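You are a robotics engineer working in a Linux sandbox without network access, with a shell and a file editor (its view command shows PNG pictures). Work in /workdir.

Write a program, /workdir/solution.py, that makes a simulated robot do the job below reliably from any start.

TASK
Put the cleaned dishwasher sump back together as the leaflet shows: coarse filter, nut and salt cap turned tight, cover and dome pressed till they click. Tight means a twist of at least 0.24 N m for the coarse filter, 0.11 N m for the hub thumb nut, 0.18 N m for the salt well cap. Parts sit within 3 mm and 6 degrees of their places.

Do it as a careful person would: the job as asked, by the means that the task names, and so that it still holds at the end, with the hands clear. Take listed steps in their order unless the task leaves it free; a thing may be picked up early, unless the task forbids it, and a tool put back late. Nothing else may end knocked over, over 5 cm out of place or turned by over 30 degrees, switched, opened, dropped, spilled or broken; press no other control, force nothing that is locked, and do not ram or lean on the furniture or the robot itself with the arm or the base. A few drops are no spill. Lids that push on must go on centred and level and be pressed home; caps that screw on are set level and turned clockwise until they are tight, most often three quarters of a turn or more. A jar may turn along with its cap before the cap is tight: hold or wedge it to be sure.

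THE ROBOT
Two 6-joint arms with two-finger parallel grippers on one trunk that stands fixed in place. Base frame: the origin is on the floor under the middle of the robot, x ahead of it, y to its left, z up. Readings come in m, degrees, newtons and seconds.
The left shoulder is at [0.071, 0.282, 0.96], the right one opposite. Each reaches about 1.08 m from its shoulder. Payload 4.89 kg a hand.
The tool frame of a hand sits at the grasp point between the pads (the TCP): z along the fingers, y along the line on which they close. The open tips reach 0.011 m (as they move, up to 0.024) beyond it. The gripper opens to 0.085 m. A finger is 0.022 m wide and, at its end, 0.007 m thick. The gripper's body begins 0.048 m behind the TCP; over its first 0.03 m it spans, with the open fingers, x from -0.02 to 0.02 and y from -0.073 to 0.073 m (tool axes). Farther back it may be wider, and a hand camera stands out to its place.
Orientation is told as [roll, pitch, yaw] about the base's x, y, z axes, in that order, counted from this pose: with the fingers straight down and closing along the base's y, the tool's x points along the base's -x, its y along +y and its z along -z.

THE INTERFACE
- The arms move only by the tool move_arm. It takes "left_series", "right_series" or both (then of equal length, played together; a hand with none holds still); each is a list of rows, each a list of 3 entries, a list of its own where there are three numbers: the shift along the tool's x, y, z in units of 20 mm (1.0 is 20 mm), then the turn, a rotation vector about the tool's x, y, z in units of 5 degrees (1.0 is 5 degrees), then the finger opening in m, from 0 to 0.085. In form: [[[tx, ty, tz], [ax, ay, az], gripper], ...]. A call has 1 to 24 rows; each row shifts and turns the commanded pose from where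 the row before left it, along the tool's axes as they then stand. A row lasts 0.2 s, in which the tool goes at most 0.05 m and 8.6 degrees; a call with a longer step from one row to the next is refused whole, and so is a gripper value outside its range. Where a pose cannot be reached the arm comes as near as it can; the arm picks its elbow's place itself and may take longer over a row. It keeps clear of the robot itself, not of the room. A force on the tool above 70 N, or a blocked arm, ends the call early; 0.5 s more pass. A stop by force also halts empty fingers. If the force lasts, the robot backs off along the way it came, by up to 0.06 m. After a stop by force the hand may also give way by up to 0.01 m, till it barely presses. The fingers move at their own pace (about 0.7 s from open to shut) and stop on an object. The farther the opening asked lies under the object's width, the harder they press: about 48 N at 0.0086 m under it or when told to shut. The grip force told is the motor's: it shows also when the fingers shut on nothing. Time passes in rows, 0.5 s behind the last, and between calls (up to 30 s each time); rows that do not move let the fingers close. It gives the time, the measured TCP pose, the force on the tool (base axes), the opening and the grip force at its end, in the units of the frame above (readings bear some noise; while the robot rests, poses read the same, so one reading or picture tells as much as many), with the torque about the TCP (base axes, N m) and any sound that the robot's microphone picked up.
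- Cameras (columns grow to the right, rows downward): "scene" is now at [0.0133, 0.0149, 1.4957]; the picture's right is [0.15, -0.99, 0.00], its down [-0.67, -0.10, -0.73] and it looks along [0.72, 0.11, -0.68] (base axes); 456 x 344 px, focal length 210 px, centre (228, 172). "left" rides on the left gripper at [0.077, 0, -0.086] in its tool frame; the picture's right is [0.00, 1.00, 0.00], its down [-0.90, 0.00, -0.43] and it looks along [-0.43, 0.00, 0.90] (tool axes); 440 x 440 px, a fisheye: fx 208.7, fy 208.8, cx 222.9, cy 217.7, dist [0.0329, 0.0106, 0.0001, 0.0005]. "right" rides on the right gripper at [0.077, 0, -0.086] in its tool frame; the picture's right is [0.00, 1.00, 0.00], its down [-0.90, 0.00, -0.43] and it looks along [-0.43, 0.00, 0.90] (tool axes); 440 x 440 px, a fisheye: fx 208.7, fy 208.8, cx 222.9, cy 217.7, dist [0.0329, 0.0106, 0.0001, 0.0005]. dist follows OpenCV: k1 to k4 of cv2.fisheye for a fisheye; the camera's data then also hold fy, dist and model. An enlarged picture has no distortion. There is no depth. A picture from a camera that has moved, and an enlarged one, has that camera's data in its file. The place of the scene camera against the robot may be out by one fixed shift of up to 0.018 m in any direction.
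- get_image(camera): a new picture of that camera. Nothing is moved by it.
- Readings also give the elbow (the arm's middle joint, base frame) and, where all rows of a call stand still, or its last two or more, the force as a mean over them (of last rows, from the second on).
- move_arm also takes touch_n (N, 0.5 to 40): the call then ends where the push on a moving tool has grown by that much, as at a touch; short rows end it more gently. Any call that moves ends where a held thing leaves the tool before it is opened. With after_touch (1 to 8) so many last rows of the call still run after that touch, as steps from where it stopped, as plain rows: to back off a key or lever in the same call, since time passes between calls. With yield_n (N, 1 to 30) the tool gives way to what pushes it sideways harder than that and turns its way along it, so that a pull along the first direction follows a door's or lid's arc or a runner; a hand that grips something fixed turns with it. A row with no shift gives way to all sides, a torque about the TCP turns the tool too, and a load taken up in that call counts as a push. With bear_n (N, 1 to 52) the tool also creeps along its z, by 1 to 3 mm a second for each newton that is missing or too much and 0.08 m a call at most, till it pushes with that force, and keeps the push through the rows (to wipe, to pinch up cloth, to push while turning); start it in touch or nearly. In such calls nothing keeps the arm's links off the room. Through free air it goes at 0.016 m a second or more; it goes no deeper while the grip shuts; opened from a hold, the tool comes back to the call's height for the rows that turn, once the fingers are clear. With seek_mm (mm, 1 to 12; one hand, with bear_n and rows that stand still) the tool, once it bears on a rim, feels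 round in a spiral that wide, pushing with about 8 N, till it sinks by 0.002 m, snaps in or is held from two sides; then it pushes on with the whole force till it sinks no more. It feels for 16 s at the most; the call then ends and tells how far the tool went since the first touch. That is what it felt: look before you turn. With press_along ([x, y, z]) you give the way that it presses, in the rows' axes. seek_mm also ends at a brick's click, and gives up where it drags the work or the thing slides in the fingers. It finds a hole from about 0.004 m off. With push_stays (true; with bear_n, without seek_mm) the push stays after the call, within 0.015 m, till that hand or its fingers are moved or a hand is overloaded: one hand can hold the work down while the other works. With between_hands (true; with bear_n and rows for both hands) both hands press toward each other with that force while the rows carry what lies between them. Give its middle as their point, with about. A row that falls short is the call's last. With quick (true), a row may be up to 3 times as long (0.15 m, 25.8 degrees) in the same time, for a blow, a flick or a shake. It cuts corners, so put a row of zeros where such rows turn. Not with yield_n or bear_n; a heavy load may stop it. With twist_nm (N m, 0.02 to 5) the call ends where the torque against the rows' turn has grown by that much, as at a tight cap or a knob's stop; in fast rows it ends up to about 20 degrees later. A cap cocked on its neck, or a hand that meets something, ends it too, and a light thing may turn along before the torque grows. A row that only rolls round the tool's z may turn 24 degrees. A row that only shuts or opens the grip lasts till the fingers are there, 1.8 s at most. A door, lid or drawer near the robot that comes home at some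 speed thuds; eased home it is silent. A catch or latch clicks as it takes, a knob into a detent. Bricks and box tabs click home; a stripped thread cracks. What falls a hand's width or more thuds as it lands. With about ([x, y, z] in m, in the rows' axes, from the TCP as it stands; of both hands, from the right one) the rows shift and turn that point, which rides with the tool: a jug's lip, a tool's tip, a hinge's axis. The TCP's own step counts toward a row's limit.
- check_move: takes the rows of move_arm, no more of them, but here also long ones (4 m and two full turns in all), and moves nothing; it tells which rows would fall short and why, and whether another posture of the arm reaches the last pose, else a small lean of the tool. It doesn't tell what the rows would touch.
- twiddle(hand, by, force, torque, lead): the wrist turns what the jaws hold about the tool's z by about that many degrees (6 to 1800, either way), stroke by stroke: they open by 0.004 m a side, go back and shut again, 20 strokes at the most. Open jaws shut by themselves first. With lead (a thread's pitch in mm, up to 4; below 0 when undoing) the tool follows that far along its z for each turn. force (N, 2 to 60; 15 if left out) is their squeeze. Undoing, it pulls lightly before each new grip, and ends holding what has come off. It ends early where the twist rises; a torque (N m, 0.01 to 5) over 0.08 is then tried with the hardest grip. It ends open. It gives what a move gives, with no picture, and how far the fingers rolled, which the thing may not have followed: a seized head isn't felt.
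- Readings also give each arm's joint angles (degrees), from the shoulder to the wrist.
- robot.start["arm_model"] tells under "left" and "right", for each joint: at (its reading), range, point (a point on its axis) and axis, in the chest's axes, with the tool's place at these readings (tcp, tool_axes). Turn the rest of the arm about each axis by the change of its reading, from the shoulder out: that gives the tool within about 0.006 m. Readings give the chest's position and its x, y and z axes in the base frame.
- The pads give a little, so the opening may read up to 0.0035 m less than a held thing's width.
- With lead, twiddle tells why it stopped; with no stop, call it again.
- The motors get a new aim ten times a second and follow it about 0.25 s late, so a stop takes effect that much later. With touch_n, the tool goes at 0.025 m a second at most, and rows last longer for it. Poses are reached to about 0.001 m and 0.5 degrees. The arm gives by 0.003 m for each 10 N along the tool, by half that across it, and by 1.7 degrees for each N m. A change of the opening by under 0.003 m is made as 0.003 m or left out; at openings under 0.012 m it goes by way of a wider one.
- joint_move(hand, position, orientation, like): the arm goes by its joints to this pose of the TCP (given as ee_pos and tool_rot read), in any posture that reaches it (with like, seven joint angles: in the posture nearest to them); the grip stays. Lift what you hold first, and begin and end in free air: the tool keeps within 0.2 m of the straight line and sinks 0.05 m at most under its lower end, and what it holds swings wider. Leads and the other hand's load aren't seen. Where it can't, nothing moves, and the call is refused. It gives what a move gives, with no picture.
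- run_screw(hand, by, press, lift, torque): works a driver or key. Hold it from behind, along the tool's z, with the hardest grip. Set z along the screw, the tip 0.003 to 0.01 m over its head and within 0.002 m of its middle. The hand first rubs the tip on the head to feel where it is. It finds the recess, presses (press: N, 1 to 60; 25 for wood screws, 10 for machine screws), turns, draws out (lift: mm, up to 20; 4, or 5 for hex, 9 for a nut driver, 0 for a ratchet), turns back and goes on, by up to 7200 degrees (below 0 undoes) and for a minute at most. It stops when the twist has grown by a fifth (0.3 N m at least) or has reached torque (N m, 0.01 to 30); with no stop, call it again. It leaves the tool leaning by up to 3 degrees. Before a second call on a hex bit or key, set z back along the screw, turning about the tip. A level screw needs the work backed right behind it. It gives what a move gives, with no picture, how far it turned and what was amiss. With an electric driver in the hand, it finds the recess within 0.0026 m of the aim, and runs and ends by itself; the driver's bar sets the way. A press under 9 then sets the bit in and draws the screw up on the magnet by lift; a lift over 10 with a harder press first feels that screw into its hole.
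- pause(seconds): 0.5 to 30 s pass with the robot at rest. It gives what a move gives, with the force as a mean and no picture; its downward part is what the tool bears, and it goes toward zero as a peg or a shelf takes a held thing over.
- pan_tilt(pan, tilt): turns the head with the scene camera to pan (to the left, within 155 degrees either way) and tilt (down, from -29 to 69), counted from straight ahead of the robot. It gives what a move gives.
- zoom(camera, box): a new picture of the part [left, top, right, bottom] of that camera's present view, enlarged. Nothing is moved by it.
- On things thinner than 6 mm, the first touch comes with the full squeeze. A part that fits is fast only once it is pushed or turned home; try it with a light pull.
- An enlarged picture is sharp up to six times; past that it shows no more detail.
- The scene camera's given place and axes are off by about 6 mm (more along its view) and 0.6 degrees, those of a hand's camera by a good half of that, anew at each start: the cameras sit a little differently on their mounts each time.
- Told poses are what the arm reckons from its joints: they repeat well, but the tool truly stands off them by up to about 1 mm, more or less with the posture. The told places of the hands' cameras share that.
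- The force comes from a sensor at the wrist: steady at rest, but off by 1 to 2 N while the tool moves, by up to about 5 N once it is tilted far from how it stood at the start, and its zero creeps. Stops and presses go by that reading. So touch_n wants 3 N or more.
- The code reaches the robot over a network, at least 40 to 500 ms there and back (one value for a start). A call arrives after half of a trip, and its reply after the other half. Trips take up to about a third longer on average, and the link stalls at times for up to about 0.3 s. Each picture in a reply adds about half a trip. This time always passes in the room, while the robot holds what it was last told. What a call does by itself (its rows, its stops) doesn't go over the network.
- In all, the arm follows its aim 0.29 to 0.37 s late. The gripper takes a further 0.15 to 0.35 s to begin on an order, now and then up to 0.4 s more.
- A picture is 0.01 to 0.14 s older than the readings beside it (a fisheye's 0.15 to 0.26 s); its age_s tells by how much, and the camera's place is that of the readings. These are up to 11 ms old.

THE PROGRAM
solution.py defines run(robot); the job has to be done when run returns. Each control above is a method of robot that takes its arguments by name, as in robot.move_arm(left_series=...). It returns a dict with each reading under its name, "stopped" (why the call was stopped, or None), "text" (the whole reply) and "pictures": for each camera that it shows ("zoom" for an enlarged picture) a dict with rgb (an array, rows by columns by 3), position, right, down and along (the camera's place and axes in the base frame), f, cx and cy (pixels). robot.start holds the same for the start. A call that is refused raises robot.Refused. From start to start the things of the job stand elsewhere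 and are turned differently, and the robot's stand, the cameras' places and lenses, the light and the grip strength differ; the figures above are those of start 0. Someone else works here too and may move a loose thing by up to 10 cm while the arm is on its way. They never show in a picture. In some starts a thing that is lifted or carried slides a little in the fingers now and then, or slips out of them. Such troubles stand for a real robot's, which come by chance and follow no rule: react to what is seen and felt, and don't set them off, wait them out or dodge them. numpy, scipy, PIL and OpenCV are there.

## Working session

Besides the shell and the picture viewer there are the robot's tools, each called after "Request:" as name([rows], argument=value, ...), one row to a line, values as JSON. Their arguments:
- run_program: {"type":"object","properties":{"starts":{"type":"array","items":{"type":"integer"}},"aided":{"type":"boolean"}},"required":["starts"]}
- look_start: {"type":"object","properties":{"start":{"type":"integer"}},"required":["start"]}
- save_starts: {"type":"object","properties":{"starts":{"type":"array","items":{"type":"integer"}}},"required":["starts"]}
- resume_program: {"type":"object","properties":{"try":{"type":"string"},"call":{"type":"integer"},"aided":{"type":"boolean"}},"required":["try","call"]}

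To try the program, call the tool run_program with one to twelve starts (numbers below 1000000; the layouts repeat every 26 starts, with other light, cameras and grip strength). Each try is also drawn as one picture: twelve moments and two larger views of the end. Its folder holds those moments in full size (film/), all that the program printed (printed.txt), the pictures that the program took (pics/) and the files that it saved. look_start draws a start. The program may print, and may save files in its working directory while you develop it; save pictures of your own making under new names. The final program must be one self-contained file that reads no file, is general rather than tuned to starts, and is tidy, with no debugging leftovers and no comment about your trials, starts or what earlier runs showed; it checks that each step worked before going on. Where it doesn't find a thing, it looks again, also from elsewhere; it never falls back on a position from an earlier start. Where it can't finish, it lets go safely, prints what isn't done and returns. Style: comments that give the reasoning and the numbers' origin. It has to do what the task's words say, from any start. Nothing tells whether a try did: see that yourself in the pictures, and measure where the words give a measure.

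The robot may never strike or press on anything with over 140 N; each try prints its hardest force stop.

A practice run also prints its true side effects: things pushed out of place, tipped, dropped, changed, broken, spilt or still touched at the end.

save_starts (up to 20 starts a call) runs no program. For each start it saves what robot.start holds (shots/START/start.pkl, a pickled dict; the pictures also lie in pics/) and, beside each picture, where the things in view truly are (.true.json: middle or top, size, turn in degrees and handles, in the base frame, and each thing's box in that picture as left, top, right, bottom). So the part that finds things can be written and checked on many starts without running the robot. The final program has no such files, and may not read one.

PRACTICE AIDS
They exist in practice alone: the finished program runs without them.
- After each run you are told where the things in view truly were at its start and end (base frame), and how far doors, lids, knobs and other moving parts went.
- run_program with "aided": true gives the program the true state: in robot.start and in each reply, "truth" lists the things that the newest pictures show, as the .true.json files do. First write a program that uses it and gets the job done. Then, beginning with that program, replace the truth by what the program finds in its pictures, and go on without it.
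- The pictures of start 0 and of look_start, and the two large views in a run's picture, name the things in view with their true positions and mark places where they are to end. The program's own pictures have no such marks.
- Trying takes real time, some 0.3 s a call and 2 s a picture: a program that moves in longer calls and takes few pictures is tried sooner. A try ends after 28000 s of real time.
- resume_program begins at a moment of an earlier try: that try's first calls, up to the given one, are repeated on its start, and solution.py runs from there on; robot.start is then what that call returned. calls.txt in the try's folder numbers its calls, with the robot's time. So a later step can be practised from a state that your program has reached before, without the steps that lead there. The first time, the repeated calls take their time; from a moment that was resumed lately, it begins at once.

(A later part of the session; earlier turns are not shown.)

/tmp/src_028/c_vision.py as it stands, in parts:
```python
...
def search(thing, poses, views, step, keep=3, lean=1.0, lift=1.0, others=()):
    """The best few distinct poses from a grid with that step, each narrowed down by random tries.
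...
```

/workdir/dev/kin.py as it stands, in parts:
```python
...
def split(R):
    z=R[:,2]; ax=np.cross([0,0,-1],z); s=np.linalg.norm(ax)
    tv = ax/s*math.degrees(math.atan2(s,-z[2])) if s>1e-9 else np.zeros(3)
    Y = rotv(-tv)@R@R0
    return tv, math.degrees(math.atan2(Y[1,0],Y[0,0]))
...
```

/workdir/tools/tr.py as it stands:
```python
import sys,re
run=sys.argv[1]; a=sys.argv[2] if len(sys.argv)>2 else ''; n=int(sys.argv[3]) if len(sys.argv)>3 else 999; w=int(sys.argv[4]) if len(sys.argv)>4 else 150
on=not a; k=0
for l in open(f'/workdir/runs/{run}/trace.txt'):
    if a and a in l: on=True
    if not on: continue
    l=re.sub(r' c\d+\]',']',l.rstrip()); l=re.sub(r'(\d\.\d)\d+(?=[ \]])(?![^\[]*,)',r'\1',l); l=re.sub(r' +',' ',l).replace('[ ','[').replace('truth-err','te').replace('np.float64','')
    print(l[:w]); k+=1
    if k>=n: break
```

```bash
cd /workdir && cat > tools/seats.py <<'EOF'
import re,sys,glob,collections
R=collections.defaultdict(list)
for f in sorted(glob.glob(f'/workdir/runs/{sys.argv[1]}_start*/trace.txt')):
    part=None
    for l in open(f):
        m=re.search(r'===== (.*)',l)
        if m: part=m.group(1); n=0
        m=re.search(r'seat (left|right) \[(.*?)\] ([\d.]+)',l)
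        if m and n==0:
            v=[float(x) for x in m.group(2).split()]; R[part].append(f"{(v[0]**2+v[1]**2)**.5:.1f}/{float(m.group(3))*100:.0f}"); n=1
for k,v in R.items(): print(k.ljust(14),' '.join(x.rjust(7) for x in v))
EOF
python tools/seats.py 029; for s in 26 27 30 31 33 34 35 36 37; do echo "## $s"; python tools/tr.py 029_start$s "===== coarse" 60 200 | sed '/===== feed/,$d' | grep -v "cands\|picked" | cut -c1-150 | awk '/lowered/{n++; if(n>1){s=s" "$6; next}} {if(s){print "   ..."s; s=""} if(!/lowered/)n=0; print}' | sed 's/\[[0-9]\.[0-9]*, .*//' | head -9; done
```

```text
check valve     1.1/83  1.0/79  0.5/82  0.7/81  0.4/84  0.5/81  0.6/78  0.1/80  1.4/59  0.3/80
pump cover      1.2/76  0.1/83  0.4/84  0.6/81  0.2/83  0.3/80  0.4/81  0.3/83  1.5/68  0.5/81
sump sieve      0.2/82  0.7/81  0.6/79  0.5/81  0.6/84  0.3/80  0.9/77  0.2/79  0.4/81  0.2/81
fine filter     1.3/84  0.9/79  0.3/80  0.2/77  0.5/79  0.3/79  0.7/81  0.2/78  0.7/78  0.1/76
coarse filter   4.8/78  8.0/78  7.9/63  5.5/69  5.3/74  5.2/65  4.8/67  6.8/78  4.2/70  5.2/73
feed pipe       4.0/82  1.2/75  1.3/85  1.4/67  0.8/77  0.9/84  1.7/82  1.5/81  0.8/77  2.5/71
salt seal       3.2/81  1.0/69  0.4/80  0.5/69  2.1/60  1.3/81  1.4/79  1.0/73  1.5/75  1.1/70
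float           0.5/78  0.5/80  0.8/78  1.1/78  0.5/81  0.4/79  0.4/79  0.4/79  0.5/80
salt well cap   1.0/68  0.6/70  0.9/77  0.5/67  0.2/79  0.4/72  0.4/76  0.8/72  0.3/74
float dome      3.4/65  0.5/70  0.7/63  0.5/64  0.3/75  0.3/72  0.9/73  1.0/67  0.4/75
bearing ring    1.7/70  1.3/71  1.8/66  0.9/69  0.4/65  1.0/63  0.7/65  0.8/57
spray arm       1.8/61  0.3/63  0.3/56  0.3/58  0.3/54  0.6/62  0.2/62  0.4/58  0.4/54
hub thumb nut   1.6/63  0.8/66  0.6/54  0.6/59  0.1/61  1.4/59  0.4/65  0.4/58  0.5/60
## 26
[198 491s v57] ===== coarse filter
[202 501s v59] inspect coarse filter True [931.9 438.0 771.1] yaw 38.0 tilt 83.0 te [-2.4 -0.5 2.4 ] ttilt 83 
[202 501s v59] carry left 3.4 pitch 83 w52 c3.2 tipz 54.4 [692.4 433.3 769.3] yaw 45.3 tilt 83.0
[214 533s v61] in hand [0.5 -0.1 -1.1] [-0.2 0.5 -0.0] te [-2.0 -1.1 3.3] ttilt 83 
[218 542s v61] lowered, short 3.0 F [-0.2 0.3 1.1]
[225 553s v63] inspect coarse filter True [692.9 432.5 771.3] yaw 46.9 tilt 83.5 te [-1.7 -1.6 2.2] ttilt 83 
[225 553s v63] carry left 3.7 pitch 24 w52 c2.0 tipz 53.0 seat
[229 565s v65] seat left [-4.2 2.3 0.0] 0.7 truth [894. 90. 812.] 86.0
[242 592s v67] in hand [0.7 -0.1 0.1] [-0.4 0.3 0.4] te [-0.1 -1.2 2.7] ttilt 0 
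## 27
[357 895s v107] ===== coarse filter
[361 906s v109] inspect coarse filter True [925.5 350.4 768.9] yaw -32.6 tilt 83.1 te [1.3 -0.7 0.1 ] ttilt 83 
[361 906s v109] carry left 4.2 pitch 115 w52 c3.2 tipz 51.8 [704.7 330.8 767.8] yaw 179.8 tilt 83.0
[375 952s v111] in hand [-10.6 0.8 5.0] [0.0 4.8 -1.1] te [8.2 1.4 -7.5] ttilt 83 
[379 962s v111] lowered, short -4.2 F [1.5 0.4 0.2]
[386 975s v113] inspect coarse filter True [698.3 328.6 768.7] yaw -13.4 tilt 83.2 te [1.7 1.4 -1.1] ttilt 83 
[386 975s v113] carry left 3.5 pitch 16 w52 c1.4 tipz 50.6 seat
[390 986s v115] seat left [5.6 -5.6 -0.6 ] 0.7 truth [847. 30. 812.] -90.0
[404 1022s v117] in hand [0.6 0.2 0.2] [-0.3 0.2 -0.2] te [-0.4 0.1 0.5] ttilt 0 
## 30
[217 556s v64] ===== coarse filter
[221 571s v66] inspect coarse filter True [799.7 493.5 769.9] yaw 63.0 tilt 90.0 te [0.5 -0.8 -0.0] ttilt 90 
[221 571s v66] carry left 5.4 pitch 52 w52 c3.9 tipz 57.6 seat
[225 589s v68] seat left [-5.4 -0.5 -0.0] 0.6 truth [847. 130. 812.] -90.0
[238 620s v70] in hand [0.9 -0.2 -0.7] [0.1 0.8 -0.2 ] te [1.0 -0.6 0.8] ttilt 1 
[242 628s v70] lowered, short 50.6 F [1. -1.9 0. ]
   ... 46.4 1.0
[255 681s v72] inspect coarse filter True [788.8 145.7 777.2] yaw -14.6 tilt 0.1 te [0.9 -1.2 1.0] ttilt 0 beside 5.6 above 3.9 deg 0.1 
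[255 681s v72] carry left 1.3 pitch 0 w52 c1.1 tipz 49.7 seat
## 31
[195 486s v57] ===== coarse filter
[199 497s v59] inspect coarse filter True [939.8 313.2 770.7] yaw -13.7 tilt 83.3 te [-0.0 -0.5 1.8] ttilt 83 
[199 497s v59] carry left 3.7 pitch 100 w52 c3.3 tipz 52.4 [692.2 291.0 770.8] yaw 45.0 tilt 83.0
[211 534s v61] in hand [0.2 -0.6 0.1] [-0. 0.1 -0.4] te [0.6 -0.4 2.6] ttilt 82 
[215 543s v61] lowered, short 0.4 F [1. 0.3 0.4]
[222 559s v63] inspect coarse filter True [688.5 294.2 771.2 ] yaw 47.0 tilt 83.2 te [0.1 -1.5 1.3] ttilt 83 
[222 559s v63] carry left 3.4 pitch 24 w52 c2.0 tipz 53.0 seat
[226 570s v65] seat left [5.2 0.2 -0.1] 0.7 truth [894. 96. 812.] -90.0
[239 599s v67] in hand [-0.3 -0.8 -0.4] [0.3 0.4 -0.2] te [0.1 -1.6 2.1] ttilt 0 
## 33
[217 515s v69] ===== coarse filter
[221 525s v71] inspect coarse filter True [1011.4 246.0 769.3] yaw -153.6 tilt 83.0 te [-0.5 -1.2 0.5] ttilt 83 
[221 525s v71] carry left 6.4 pitch 65 w52 c3.5 tipz 57.1 seat
[227 546s v73] seat left [-4.6 -2.2 -0.0] 0.6 truth [847. 30. 812.] -90.0
[240 572s v75] in hand [-0.1 0.1 0.8] [0.3 -0.3 0.4] te [-0.0 -0.5 0.8] ttilt 1 
[244 578s v75] lowered, short 49.8 F [-0.6 1.6 -1.8]
   ... 3.3
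[253 606s v77] inspect coarse filter True [789.1 46.3 777.4] yaw 60.5 tilt 0.6 te [-0.2 -1.5 1.2] ttilt 0 beside 5.7 above 3.2 deg 0.6 
[253 606s v77] carry left 1.3 pitch 0 w52 c1.1 tipz 49.7 seat
## 34
[224 693s v70] ===== coarse filter
[228 705s v72] inspect coarse filter True [911.3 349.1 771.9] yaw -8.1 tilt 83.2 te [1.6 -1.8 3.0] ttilt 83 
[228 705s v72] carry left 3.7 pitch 100 w52 c3.2 tipz 52.7 [696.1 243.7 771.1] yaw 44.9 tilt 83.0
[240 758s v74] in hand [0.7 1.3 0.1 ] [-0.0 0.0 1.0] te [1.8 -0.3 2.8] ttilt 83 
[244 770s v74] lowered, short 0.5 F [-0.4 -2.8 1.1]
[251 785s v76] inspect coarse filter True [693.7 245.4 771.3] yaw 60.9 tilt 82.7 te [0.9 -0.8 1.8] ttilt 83 
[251 785s v76] carry left 3.5 pitch 24 w52 c2.0 tipz 53.0 seat
[255 798s v78] seat left [-4.1 2.5 -0.1] 0.6 truth [847. 30. 812.] -90.0
[268 832s v80] in hand [-0.3 0.2 -0.2] [-0.0 0.2 -0.1] te [1.7 -1.6 1.9] ttilt 0 
## 35
[192 498s v57] ===== coarse filter
[196 514s v59] inspect coarse filter True [730.6 398.7 769.6] yaw 130.2 tilt 83.2 te [0.7 0.5 0.7] ttilt 83 
[196 514s v59] carry left 3.6 pitch 83 w52 c3.2 tipz 54.4 [695.6 405.7 769.2] yaw 45.0 tilt 83.0
[208 556s v61] in hand [0.5 0.0 -0.3] [-0.3 -0.2 0.5] te [1.1 -0.2 1.3] ttilt 83 
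[212 566s v61] lowered, short 1.5 F [0.3 -0.2 0.8]
[219 580s v63] inspect coarse filter True [695.2 407.4 769.6] yaw 47.1 tilt 83.1 te [1.4 0.1 -0.1] ttilt 83 
[219 580s v63] carry left 3.4 pitch 24 w52 c2.0 tipz 53.0 seat
[223 591s v65] seat left [5.7 -3.7 -0.0] 0.7 truth [897. 130. 812.] -90.0
[235 620s v67] in hand [0.7 -0.7 -0.5] [0.4 0.4 -0.2] te [0.7 -0.1 1.3] ttilt 0 
## 36
[192 554s v58] ===== coarse filter
[208 602s v66] inspect coarse filter True [683.9 452.6 769.9] yaw -79.1 tilt 83.9 te [1.8 -1.5 -0.3] ttilt 83 
[208 602s v66] carry left 4.8 pitch 32 w52 c2.4 tipz 54.1 seat
[212 617s v68] seat left [-3.8 1.6 0.5] 0.7 truth [897. 80. 812.] -90.0
[224 648s v70] in hand [0.6 -0.6 0.5] [1.3 -0.2 -0.4] te [0.8 0.6 1.9] ttilt 1 
[228 659s v70] lowered, short 35.1 F [-0.3 -1. 1.3]
   ... 5.0
[237 683s v72] inspect coarse filter True [836.0 95.8 775.7] yaw -59.7 tilt 1.2 te [1.3 -1.7 -0.4] ttilt 0 beside 3.3 above 2.1 deg 1.2 
[237 683s v72] stroke left pitch 0 w52 c1.9 tipz 52.5 ((210.0), 225.0)
## 37
[191 460s v57] ===== coarse filter
[195 473s v59] inspect coarse filter True [931.8 278.8 771.1] yaw 177.8 tilt 83.0 te [0.2 0.8 1.4] ttilt 83 
[195 473s v59] carry left 5.4 pitch 65 w52 c3.2 tipz 55.6 seat
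[199 485s v61] seat left [-5.1 -0.8 -0.4] 0.7 truth [897. 80. 812.] -90.0
[212 516s v63] in hand [-0.3 0.6 -0.0] [0.1 -0.0 -0.2] te [2.0 0.1 2.7] ttilt 1 
[216 523s v63] lowered, short 50.8 F [0.6 -1.2 1.3]
   ... 5.3
[225 554s v65] inspect coarse filter True [840.8 97.7 778.8] yaw 76.5 tilt 0.9 te [2.3 -0.1 2.6] ttilt 0 beside 5.4 above 4.2 deg 0.9 
[225 554s v65] carry left 1.3 pitch 0 w52 c1.1 tipz 49.7 seat
```

```bash
cd /workdir; ls; wc -l src/*.py dev/*.py; ls tools; ls -d runs/* 2>/dev/null | tail -20; ls | head -50
```

```text
__pycache__
dev
mk
pics
runs
shots
solution.py
src
start0
tools
view
   246 src/a_geometry.py
   162 src/b_models.py
   319 src/c_vision.py
   102 src/d_body.py
   326 src/e_arm.py
   457 src/f_scene.py
   153 src/g_grasps.py
   312 src/h_job.py
    15 src/i_run.py
    55 dev/base.py
    20 dev/e1.py
    16 dev/e2.py
    12 dev/e3.py
    28 dev/e4.py
    46 dev/e5.py
    31 dev/e6.py
    20 dev/e7.py
    37 dev/eh.py
   104 dev/kin.py
    47 dev/log.py
    10 dev/t_cal.py
    13 dev/t_fing.py
    67 dev/t_job.py
    27 dev/t_room.py
    11 dev/t_scr.py
    18 dev/t_survey.py
    29 dev/x1.py
  2683 total
b1.py
b2.py
c1.py
c10.py
c11.py
c2.py
c3.py
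c4.py
c5.py
c6.py
c7.py
c8.py
c9.py
col.py
d1.py
d2.py
d3.py
d4.py
d5.py
d6.py
dbg1.py
dbg2.py
dbg3.py
dbg4.py
ed.py
f1.py
grip.py
h1.py
h2.py
i1.py
i2.py
ins.py
k1.py
k2.py
k3.py
k4.py
k5.py
k6.py
k7.py
k8.py
k9.py
lib.py
meas.py
mont.py
mv.py
names.py
p1.py
p2.py
pan3.pkl
panfit.py
panfit2.py
panfit3.py
partfit.py
partfit2.py
partfit3.py
pl.py
pm.py
r1.py
refine.py
sc1.py
seats.py
smoke.py
smoke2.py
sv.py
sv2.py
sv3.py
t1.py
tr.py
truth.py
v.py
runs/027_start12
runs/027_start3
runs/027_start4
runs/027_start7
runs/028_start1
runs/028_start10
runs/028_start3
runs/028_start4
runs/029_start26
runs/029_start27
runs/029_start29
runs/029_start30
runs/029_start31
runs/029_start33
runs/029_start34
runs/029_start35
runs/029_start36
runs/029_start37
runs/029_start38
runs/029_start53
__pycache__
dev
mk
pics
runs
shots
solution.py
src
start0
tools
view
```

```bash
cd /workdir; cat src/a_geometry.py src/b_models.py
```

```text
"""Puts the dishwasher sump back together in the leaflet's order.

Every thing has a small model (tubes and boxes, measured from enlarged
pictures). The models are found in the hand cameras' pictures by their edges
and colours, and they also serve to keep hands and arms off the room. For each
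part the program looks, plans a grasp that works both where the part lies and
at its seat (setting it down in between if there is none), looks at the part in
the fingers and at the pan, feels the part home, and looks at the result.

Poses are 4 x 4 matrices in the base frame, in metres; most helpers also take
whole arrays of them. Models are written in millimetres, angles in degrees.
"""
import itertools
import math
from contextlib import suppress
from dataclasses import dataclass

import cv2
import numpy as np
from scipy.spatial.transform import Rotation

MM = 1e-3
UP = np.array([0.0, 0.0, 1.0])
RANDOM = np.random.default_rng(0)


class Trouble(Exception):
    """A step did not work out; whoever catches this looks again or gives up."""


# ------------------------------------------------------------------ geometry

def frame(rotation=np.eye(3), position=np.zeros(3)):
    rotation, position = np.asarray(rotation), np.asarray(position)
    pose = np.zeros(np.broadcast_shapes(rotation.shape[:-2], position.shape[:-1]) + (4, 4))
    pose[..., :3, :3], pose[..., :3, 3], pose[..., 3, 3] = rotation, position, 1
    return pose


def shift(x=0.0, y=0.0, z=0.0):
    return frame(position=np.stack(np.broadcast_arrays(x, y, z), -1))


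def turn(axis, degrees):
    """A turn about the x, y or z axis."""
    angle = np.radians(degrees)
    i, j = {"x": (1, 2), "y": (2, 0), "z": (0, 1)}[axis]
    pose = np.tile(np.eye(4), np.shape(angle) + (1, 1))
    pose[..., i, i] = pose[..., j, j] = np.cos(angle)
    pose[..., j, i], pose[..., i, j] = np.sin(angle), -np.sin(angle)
    return pose


def inverse(pose):
    back = np.swapaxes(pose[..., :3, :3], -1, -2)
    return frame(back, -(back @ pose[..., :3, 3:])[..., 0])


def apply(pose, points):
    return points @ np.swapaxes(pose[..., :3, :3], -1, -2) + pose[..., None, :3, 3]


def nudged(pose, step):
    """The pose shifted by step[:3] and turned about its origin by step[3:] (radians, base axes)."""
    step = np.asarray(step, float)
    turned = Rotation.from_rotvec(step[..., 3:].reshape(-1, 3)).as_matrix().reshape(step.shape[:-1] + (3, 3))
    return frame(turned @ pose[..., :3, :3], pose[..., :3, 3] + step[..., :3])


def offset(start, end):
    """The step that nudges start onto end."""
    return np.r_[end[:3, 3] - start[:3, 3], Rotation.from_matrix(end[:3, :3] @ start[:3, :3].T).as_rotvec()]


def raised(pose, height):
    return shift(z=height) @ pose


def unit(vector):
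    return vector / (np.linalg.norm(vector, axis=-1, keepdims=True) + 1e-12)


def angle_between(a, b):
    return np.degrees(np.arccos(np.clip(np.sum(unit(a) * unit(b), -1), -1, 1)))


def tilt(pose):
    return angle_between(pose[..., :3, 2], UP)


def heading(pose):
    return math.degrees(math.atan2(pose[1, 0] - pose[0, 1], pose[0, 0] + pose[1, 1]))


def wrap(degrees):
    return (degrees + 180) % 360 - 180


def combine(*pose_sets):
    """Every product of one pose from each set, as one flat array."""
    poses = np.eye(4)[None]
    for others in pose_sets:
        poses = (poses[:, None] @ np.reshape(others, (1, -1, 4, 4))).reshape(-1, 4, 4)
    return poses


def grid(half_x, half_y, step):
    """Level shifts that cover a rectangle round the origin."""
    x, y = (np.arange(-round(half / step), round(half / step) + 1) * step for half in (half_x, half_y))
    return shift(*np.meshgrid(x, y)).reshape(-1, 4, 4)


# -------------------------------------------------------------------- shapes

class Shape:
    """Upright tubes and boxes, added or cut away in turn, with the edges that pictures show of them.

    An edge's weight says how surely it shows. Top edges always do; upright
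    faces mirror the board at a grazing view, so their edges count for less.
    """

    def __init__(self, spacing=2.5):
        self.spacing = spacing      # mm between edge points
        self.solids = []            # (is cut away, is a box, numbers in metres)
        self.walls = []             # round walls, whose outline depends on the view
        self.edges = np.zeros((0, 4, 3))  # point, tangent and the normals of the two faces
        self.weights = np.zeros(0)
        self.low, self.high = np.full(3, np.inf), np.full(3, -np.inf)

    def _edge(self, weight, points, *directions):
        if weight:
            self.edges = np.r_[self.edges, np.stack(np.broadcast_arrays(points * MM, *directions), 1)]
            self.weights = np.r_[self.weights, np.full(len(points), weight)]

    def _solid(self, cut, is_box, numbers, low, high):
        self.solids.append((cut, is_box, np.array(numbers, float) * MM))
        if not cut:
            self.low = np.minimum(self.low, np.array(low) * MM)
            self.high = np.maximum(self.high, np.array(high) * MM)

    def circle(self, radius, z, weight, at=(0, 0), outward=1, upward=1):
        angles = np.linspace(0, 2 * np.pi, max(12, round(2 * np.pi * radius / self.spacing)), endpoint=False)
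        out = np.stack([np.cos(angles), np.sin(angles), 0 * angles], 1)
        self._edge(weight, out * radius + [*at, z], np.cross(UP, out), outward * out, upward * UP)
        return self

    def line(self, start, end, weight, normal, other=UP):
        along = np.subtract(end, start)
        count = max(2, round(np.linalg.norm(along) / self.spacing))
        self._edge(weight, start + np.outer((np.arange(count) + 0.5) / count, along), unit(along), normal, other)
        return self

    def tube(self, radius, z0, z1, bore=0, at=(0, 0), top=1.0, side=0.5, foot=0.5, bevel=0):
        self._solid(False, False, [*at, bore, radius, z0, z1],
                    [at[0] - radius, at[1] - radius, z0], [at[0] + radius, at[1] + radius, z1])
        if side:
            self.walls.append((np.array([*at, radius, z0, z1 - 1.5 * bevel]) * MM, side))
        self.circle(radius - bevel, z1, top, at).circle(radius, z0, foot, at, upward=-1)
        if bevel:
            self.circle(radius, z1 - 1.5 * bevel, top, at)
        if bore:
            self.circle(bore, z1, top, at, outward=-1).circle(bore, z0, foot, at, outward=-1, upward=-1)
        return self

    def hole(self, radius, z0, z1, at=(0, 0), top=1.0, foot=0.5):
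        self._solid(True, False, [*at, 0, radius, z0, z1 + 1], None, None)
        return self.circle(radius, z1, top, at, outward=-1).circle(radius, z0, foot, at, outward=-1, upward=-1)

    def box(self, x0, x1, y0, y1, z0, z1, top=0.0, side=0.0, foot=0.0, cut=False):
        self._solid(cut, True, [x0, y0, z0, x1, y1, z1 + 50 * cut], [x0, y0, z0], [x1, y1, z1])
        corners = [(x0, y0), (x1, y0), (x1, y1), (x0, y1)]
        normals = np.array([[0, -1, 0], [1, 0, 0], [0, 1, 0], [-1, 0, 0]]) * (-1 if cut else 1)
        for i in range(4):
            a, b = corners[i], corners[(i + 1) % 4]
            self.line((*a, z1), (*b, z1), top, normals[i])
            self.line((*a, z0), (*b, z0), foot, normals[i], -UP)
            self.line((*a, z0), (*a, z1), side, normals[i], normals[i - 1])
        return self

    @property
    def middle(self):
        return (self.low + self.high) / 2

    @property
    def radius(self):
        return np.linalg.norm(self.high - self.low) / 2

    def distance(self, points):
        """Signed distance from the surface, in the shape's own frame."""
        result = np.full(points.shape[:-1], np.inf)
        for cut, is_box, n in self.solids:
            if is_box:
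                a, b, c = (np.maximum(n[i] - points[..., i], points[..., i] - n[i + 3]) for i in range(3))
            else:
                r = np.hypot(points[..., 0] - n[0], points[..., 1] - n[1])
                a, b = r - n[3], n[2] - r if n[2] else r - n[3] - 1
                c = np.maximum(n[4] - points[..., 2], points[..., 2] - n[5])
            outside = np.sqrt(np.maximum(a, 0) ** 2 + np.maximum(b, 0) ** 2 + np.maximum(c, 0) ** 2)
            d = outside + np.minimum(np.maximum(np.maximum(a, b), c), 0)
            result = np.maximum(result, -d) if cut else np.minimum(result, d)
        return result

    def outline(self, eyes, every=1):
        """Edge points, tangents and weights as seen from each eye; what faces away weighs nothing."""
        edges = self.edges[::every]
        facing = (eyes @ edges[:, 2].T > np.sum(edges[:, 0] * edges[:, 2], 1)) \
            | (eyes @ edges[:, 3].T > np.sum(edges[:, 0] * edges[:, 3], 1))
        points = [np.broadcast_to(edges[:, 0], (len(eyes), len(edges), 3))]
        tangents, weights = [edges[:, 1]], [facing * self.weights[::every]]
        for (x, y, radius, z0, z1), weight in self.walls:
            count = max(1, round((z1 - z0) / MM / self.spacing / every))
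            dx, dy = eyes[:, :1] - x, eyes[:, 1:2] - y
            away = np.hypot(dx, dy)
            for sign in (1, -1):
                angle = np.arctan2(dy, dx) + sign * np.arccos(np.minimum(radius / (away + 1e-9), 1))
                z = z0 + (z1 - z0) * (np.arange(count) + 0.5) / count
                points.append(np.stack(np.broadcast_arrays(x + radius * np.cos(angle),
                                                           y + radius * np.sin(angle), z), -1))
                tangents.append(np.tile(UP, (count, 1)))
                # Seen nearly from above, a wall shrinks to nothing in the picture.
                weights.append(np.tile(weight * np.clip((away - radius) / np.linalg.norm(eyes, axis=1)[:, None],
                                                        0, 1), count))
        return np.concatenate(points, 1), np.concatenate(tangents), np.concatenate(weights, 1)


class Thing:
    """A shape with its pose (None while unknown) and the points at which its colour shows."""

    def __init__(self, name, shape, pose=None, colour=None, core=None):
        self.name, self.shape, self.pose, self.colour, self.core = name, shape, pose, colour, core

    def centre(self, pose=None):
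        return apply(self.pose if pose is None else pose, self.shape.middle[None])[..., 0, :]

    def distance(self, points, reach):
        """Distance of points in the base frame; those clearly beyond reach just get infinity."""
        own = apply(inverse(self.pose), points)
        near = np.max(np.maximum(self.shape.low - own, own - self.shape.high), -1) < reach
        result = np.full(near.shape, np.inf)
        if near.any():
            result[near] = self.shape.distance(own[near])
        return result


def ring_of_points(radius, z, count=8):
    return apply(turn("z", np.arange(count) * 360 / count), np.array([[radius, 0, z]]) * MM)[:, 0]


# -------------------------------------------------------------------- models
# All sizes come from fitting these shapes to enlarged pictures taken from
# several sides; they are good to about 0.2 mm. A model's origin is under its
# middle, on the face that it stands on.

DECK = 60.0
PUMP, FILTER, SALT = (-85.2, -47.1), (-18.1, -47.1), (95.1, -50.2)
HUB, FLOAT, FEED = (-0.1, 45.0), (100.1, 60.1), (-126.3, 86.1)


def make_pan(rim=1.0, spacing=4):
    shape = Shape(spacing)
    shape.box(-148.7, 148.7, -108.6, 108.6, 0, 65.5, top=0.7 * rim)
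    shape.box(-146.2, 146.2, -106.1, 106.1, DECK, 65.5, top=0.7 * rim, foot=0.3 * rim, cut=True)
    shape.box(-125.1, 24.9, -92.2, -2.0, 35.5, DECK, top=1.0, foot=0.3, cut=True)
    shape.tube(15.6, 35.5, 39.8, at=PUMP, side=0, foot=0).hole(13.4, 26, 39.8, at=PUMP)
    shape.hole(26.5, 8, 35.5, at=FILTER)
    shape.tube(23.2, DECK, 80.1, bore=19.1, at=SALT, side=0, foot=0)
    shape.tube(13.8, DECK, 90.1, at=HUB, foot=0).tube(7.9, 90.1, 127.3, at=HUB, bevel=1.4)
    shape.tube(18.4, DECK, 63.9, bore=16.5, at=FLOAT, side=0, foot=0).tube(3.9, DECK, 83.1, at=FLOAT, foot=0)
    shape.tube(14.0, DECK, 78, at=FEED, side=0, foot=0).hole(11.0, DECK - 3, 78, at=FEED, foot=0)
    shape.box(-100, 100, 108, 134, 0, 45)   # somewhere here the drain stub stands out
    return Thing("sump pan", shape, colour="grey", core=apply(grid(0.12, 0.08, 0.08), np.array([[0, 0, 0.05]]))[:, 0])


def make_holder():
    """The wooden ring on the board in which the feed pipe may stand."""
    return Thing("holder", Shape(spacing=2).tube(14, 0, 13, bore=11), colour="wood",
                 core=np.r_[ring_of_points(12.5, 13), ring_of_points(3, 0, 4)])


def make_board():
    shape = Shape(spacing=15).box(-205, 205, -400, 400, -9, 0, top=1.0)
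    core = np.array([[x, y, 0] for x in (-185, 0, 185) for y in (-380, -250, 250, 380)]) * MM
    return Thing("board", shape, colour="wood", core=core)


@dataclass
class Grip:
    """Where a part may be held: two opposite faces, or a round wall, between heights z0 and z1 (mm)."""
    width: float
    z0: float
    z1: float
    at: tuple = (0, 0)
    spins: tuple = (0,)     # directions of the fingers that differ despite the part's symmetry


class Part(Thing):
    """A loose part, with its seat in the pan's frame and the way it is fastened there."""

    def __init__(self, name, colour, shape, core, grips, seat, entry, symmetry=24, lying=90,
                 reversible=False, short=0, click=False, twist=0, soft=False):
        super().__init__(name, shape, colour=colour, core=core)
        self.grips = grips
        self.seat = shift(*np.array(seat) * MM)
        self.entry = entry * MM         # how far above its seat it first meets something
        self.spins = turn("z", np.arange(symmetry) * 360 / symmetry)
        self.round = symmetry > 2
        self.tall = bool(shape.high[2] > 50 * MM)   # as likely to lie as to stand
        self.lying = lying              # its tilt when it lies on its side
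        self.reversible = reversible    # the same either way up
        self.short = short * MM         # it is let go this far above its seat: on its thread, its catch or for the fingers
        self.click, self.twist, self.soft = click, twist, soft
        self.fast = not (click or twist)
        self.seated = False
        self.last_seen = None           # where to look first while its pose is unknown

    def lose(self):
        if self.pose is not None:
            self.pose, self.last_seen = None, self.centre()


def make_parts():
    """The parts in the order of the leaflet's steps."""
    def lid(radius, height):
        shape = Shape().tube(radius, 0, height, top=0.6, bevel=1)
        return shape.circle(radius - 2.5, 0, 1.0, outward=0, upward=-1)   # its hollow shows from below only

    valve = Shape(spacing=1.7).tube(9.6, 0, 2.5, top=0, side=0).tube(11.4, 2.5, 6.8, top=0.7, side=1, foot=0.2)
    valve.tube(5.3, 6.8, 21.2, side=1, foot=0.2)

    sieve = Shape(spacing=4).box(-79, 79, -49, 49, 6, 10, top=1.0).box(-73, 73, -43, 43, 0, 6)
    sieve.hole(27.2, -1, 10, at=(32, 0), foot=0).box(-25.2, -14.6, -15.4, 15.4, 10, 24.2, top=0.7, side=0.5)

    fine = Shape().tube(24.9, 0, 5, bore=22.3, top=0).tube(24.5, 5, 54.3, bore=23, top=0, side=0.3, foot=0)
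    fine.tube(25.5, 54.3, 66.3, bore=23)

    # The grip fin may stand at any angle, so it is a plain drum without edges.
    coarse = Shape().tube(20.1, 0, 5.9, side=1, foot=1).tube(19.4, 5.9, 49.7, top=0, foot=0, side=1)
    coarse.tube(26, 49.7, 57.7, side=1, foot=1).tube(19, 57.7, 69.7, top=0, side=0, foot=0)

    spray = Shape(spacing=3).tube(20, 0, 15, bore=9, side=0, foot=0.2)
    for end in (1, -1):
        for x0, x1, half in ((15, 55, 14), (55, 113, 12.5)):
            spray.box(*sorted((end * x0, end * x1)), -half, half, 0, 11)
        for side in (1, -1):
            spray.line((end * 24, side * 13.9, 10.9), (end * 100, side * 10.4, 10.9), 0.6, (0, side, 0))
        spray.line((end * 112.6, -5, 10.9), (end * 112.6, 5, 10.9), 0.6, (end, 0, 0))

    def along_x(xs, y, z):
        return np.array([[x, side * y, z] for x in xs for side in (1, -1)]) * MM

    return [
        Part("check valve", "red", valve, np.r_[ring_of_points(8, 4), ring_of_points(2, 17, 4)], [Grip(11.2, 9, 21)],
             (*PUMP, 26), entry=14, lying=108, short=3),
        Part("pump cover", "white", lid(19.6, 15.5), np.r_[ring_of_points(15, 14), ring_of_points(4, 14, 4)],
             [Grip(39.2, 3, 14.5)], (*PUMP, 36.3), entry=10, short=2, click=True),
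        Part("sump sieve", "steel", sieve, along_x((-70, -45, -5, 70), 40, 9),
             [Grip(10.6, 11, 24, (-20, 0), (90, 270)), Grip(30.8, 11, 24, (-20, 0), (0, 180))],
             (FILTER[0] - 32, FILTER[1], DECK - 6), entry=6, symmetry=1, lying=None),
        Part("fine filter", "white", fine, ring_of_points(24.2, 65, 12), [Grip(51, 52, 66)],
             (*FILTER, 8), entry=56),
        Part("coarse filter", "dark", coarse, np.r_[ring_of_points(24.3, 56), ring_of_points(12, 3, 4)],
             [Grip(52.4, 49.7, 57.7)], (*FILTER, 24.2), entry=50, lying=83, twist=0.24, short=4.5),
        Part("feed pipe", "grey", Shape().tube(8.9, 0, 19, top=0).tube(12, 19, 70.2, side=1).hole(6.1, 20, 70.2, foot=0),
             np.r_[ring_of_points(9, 69), ring_of_points(4, 50, 4)], [Grip(24, 52, 70)],
             (*FEED, DECK), entry=18),
        # The seal is soft, so it is taken by its wall; the inner finger stays above the neck.
        Part("salt seal", "dark", Shape().tube(28.9, 0, 8, bore=25.1), ring_of_points(27, 6, 12),
             [Grip(6.4, 0, 8, (0, 25.8), (0, 180))], (*SALT, DECK), entry=22, reversible=True, short=21, soft=True),
        Part("float", "orange", Shape().tube(15, 0, 15.7, bore=5.9), ring_of_points(11, 14), [Grip(30, 4, 15.7)],
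             (*FLOAT, DECK), entry=23, reversible=True),
        Part("salt well cap", "green", lid(29, 19), ring_of_points(20, 17), [Grip(57.6, 3, 18)],
             (*SALT, 68), entry=12, twist=0.18, short=6.5),
        Part("float dome", "white", lid(22.3, 29.3), np.r_[ring_of_points(18, 27), ring_of_points(4, 27, 4)],
             [Grip(44.6, 13, 27.5)], (*FLOAT, DECK), entry=23, short=3, click=True),
        Part("bearing ring", "yellow", Shape(spacing=2).tube(16, 0, 8.1, bore=9.6), ring_of_points(13, 7),
             [Grip(32, 0, 8.1)], (*HUB, 90.1), entry=37, reversible=True),
        Part("spray arm", "steel", spray, along_x((-95, -60, -15, 15, 60, 95), 5, 10),
             [Grip(40, 2, 15, spins=(0, 12, 24, 156, 168))], (*HUB, 98.2), entry=29, symmetry=2, lying=None),
        Part("hub thumb nut", "blue", lid(16, 18), ring_of_points(10, 16), [Grip(31.5, 3, 17)],
             (*HUB, 114), entry=14, twist=0.11, short=13.3),
    ]


TABLE_TOP = 0.74    # first guess for the search; the pan's fit then gives the board's true height
BOARD_TOP = TABLE_TOP + 9 * MM


def make_room(board):
    """The furniture round the board, measured against the middle of the board's top."""
    def block(name, *limits):
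        return Thing(name, Shape().box(*limits), board)

    return [block("table", -225, 500, -900, 650, -700, -9), block("leaflet", 245, 450, -300, 350, -9, 260),
            block("wall", -2000, 1000, 870, 1000, -800, 2000)]


def make_screen():
    """The wall screen over the left elbow. Its origin is the lower front corner of its white face.

    The left forearm tends to hide its lower edge, so it is measured by its slanted front edge alone.
    """
    shape = Shape(spacing=6).box(-17, 917, -33, -3, -19, 620).box(-17, 917, -55, -15, -32, 620)
    shape.line((0, 0, 30), (0, 0, 300), 1.0, (0, 1, 0))
    return Thing("screen", shape, colour="white", core=np.array([[9, 0, z] for z in range(60, 300, 30)]) * MM)


# Where to look for it, seen from the board: it leans 20 degrees toward the robot.
SCREEN_NEAR = shift(-0.561, 0.398, 0.628) @ turn("z", 156) @ turn("x", -20)
```

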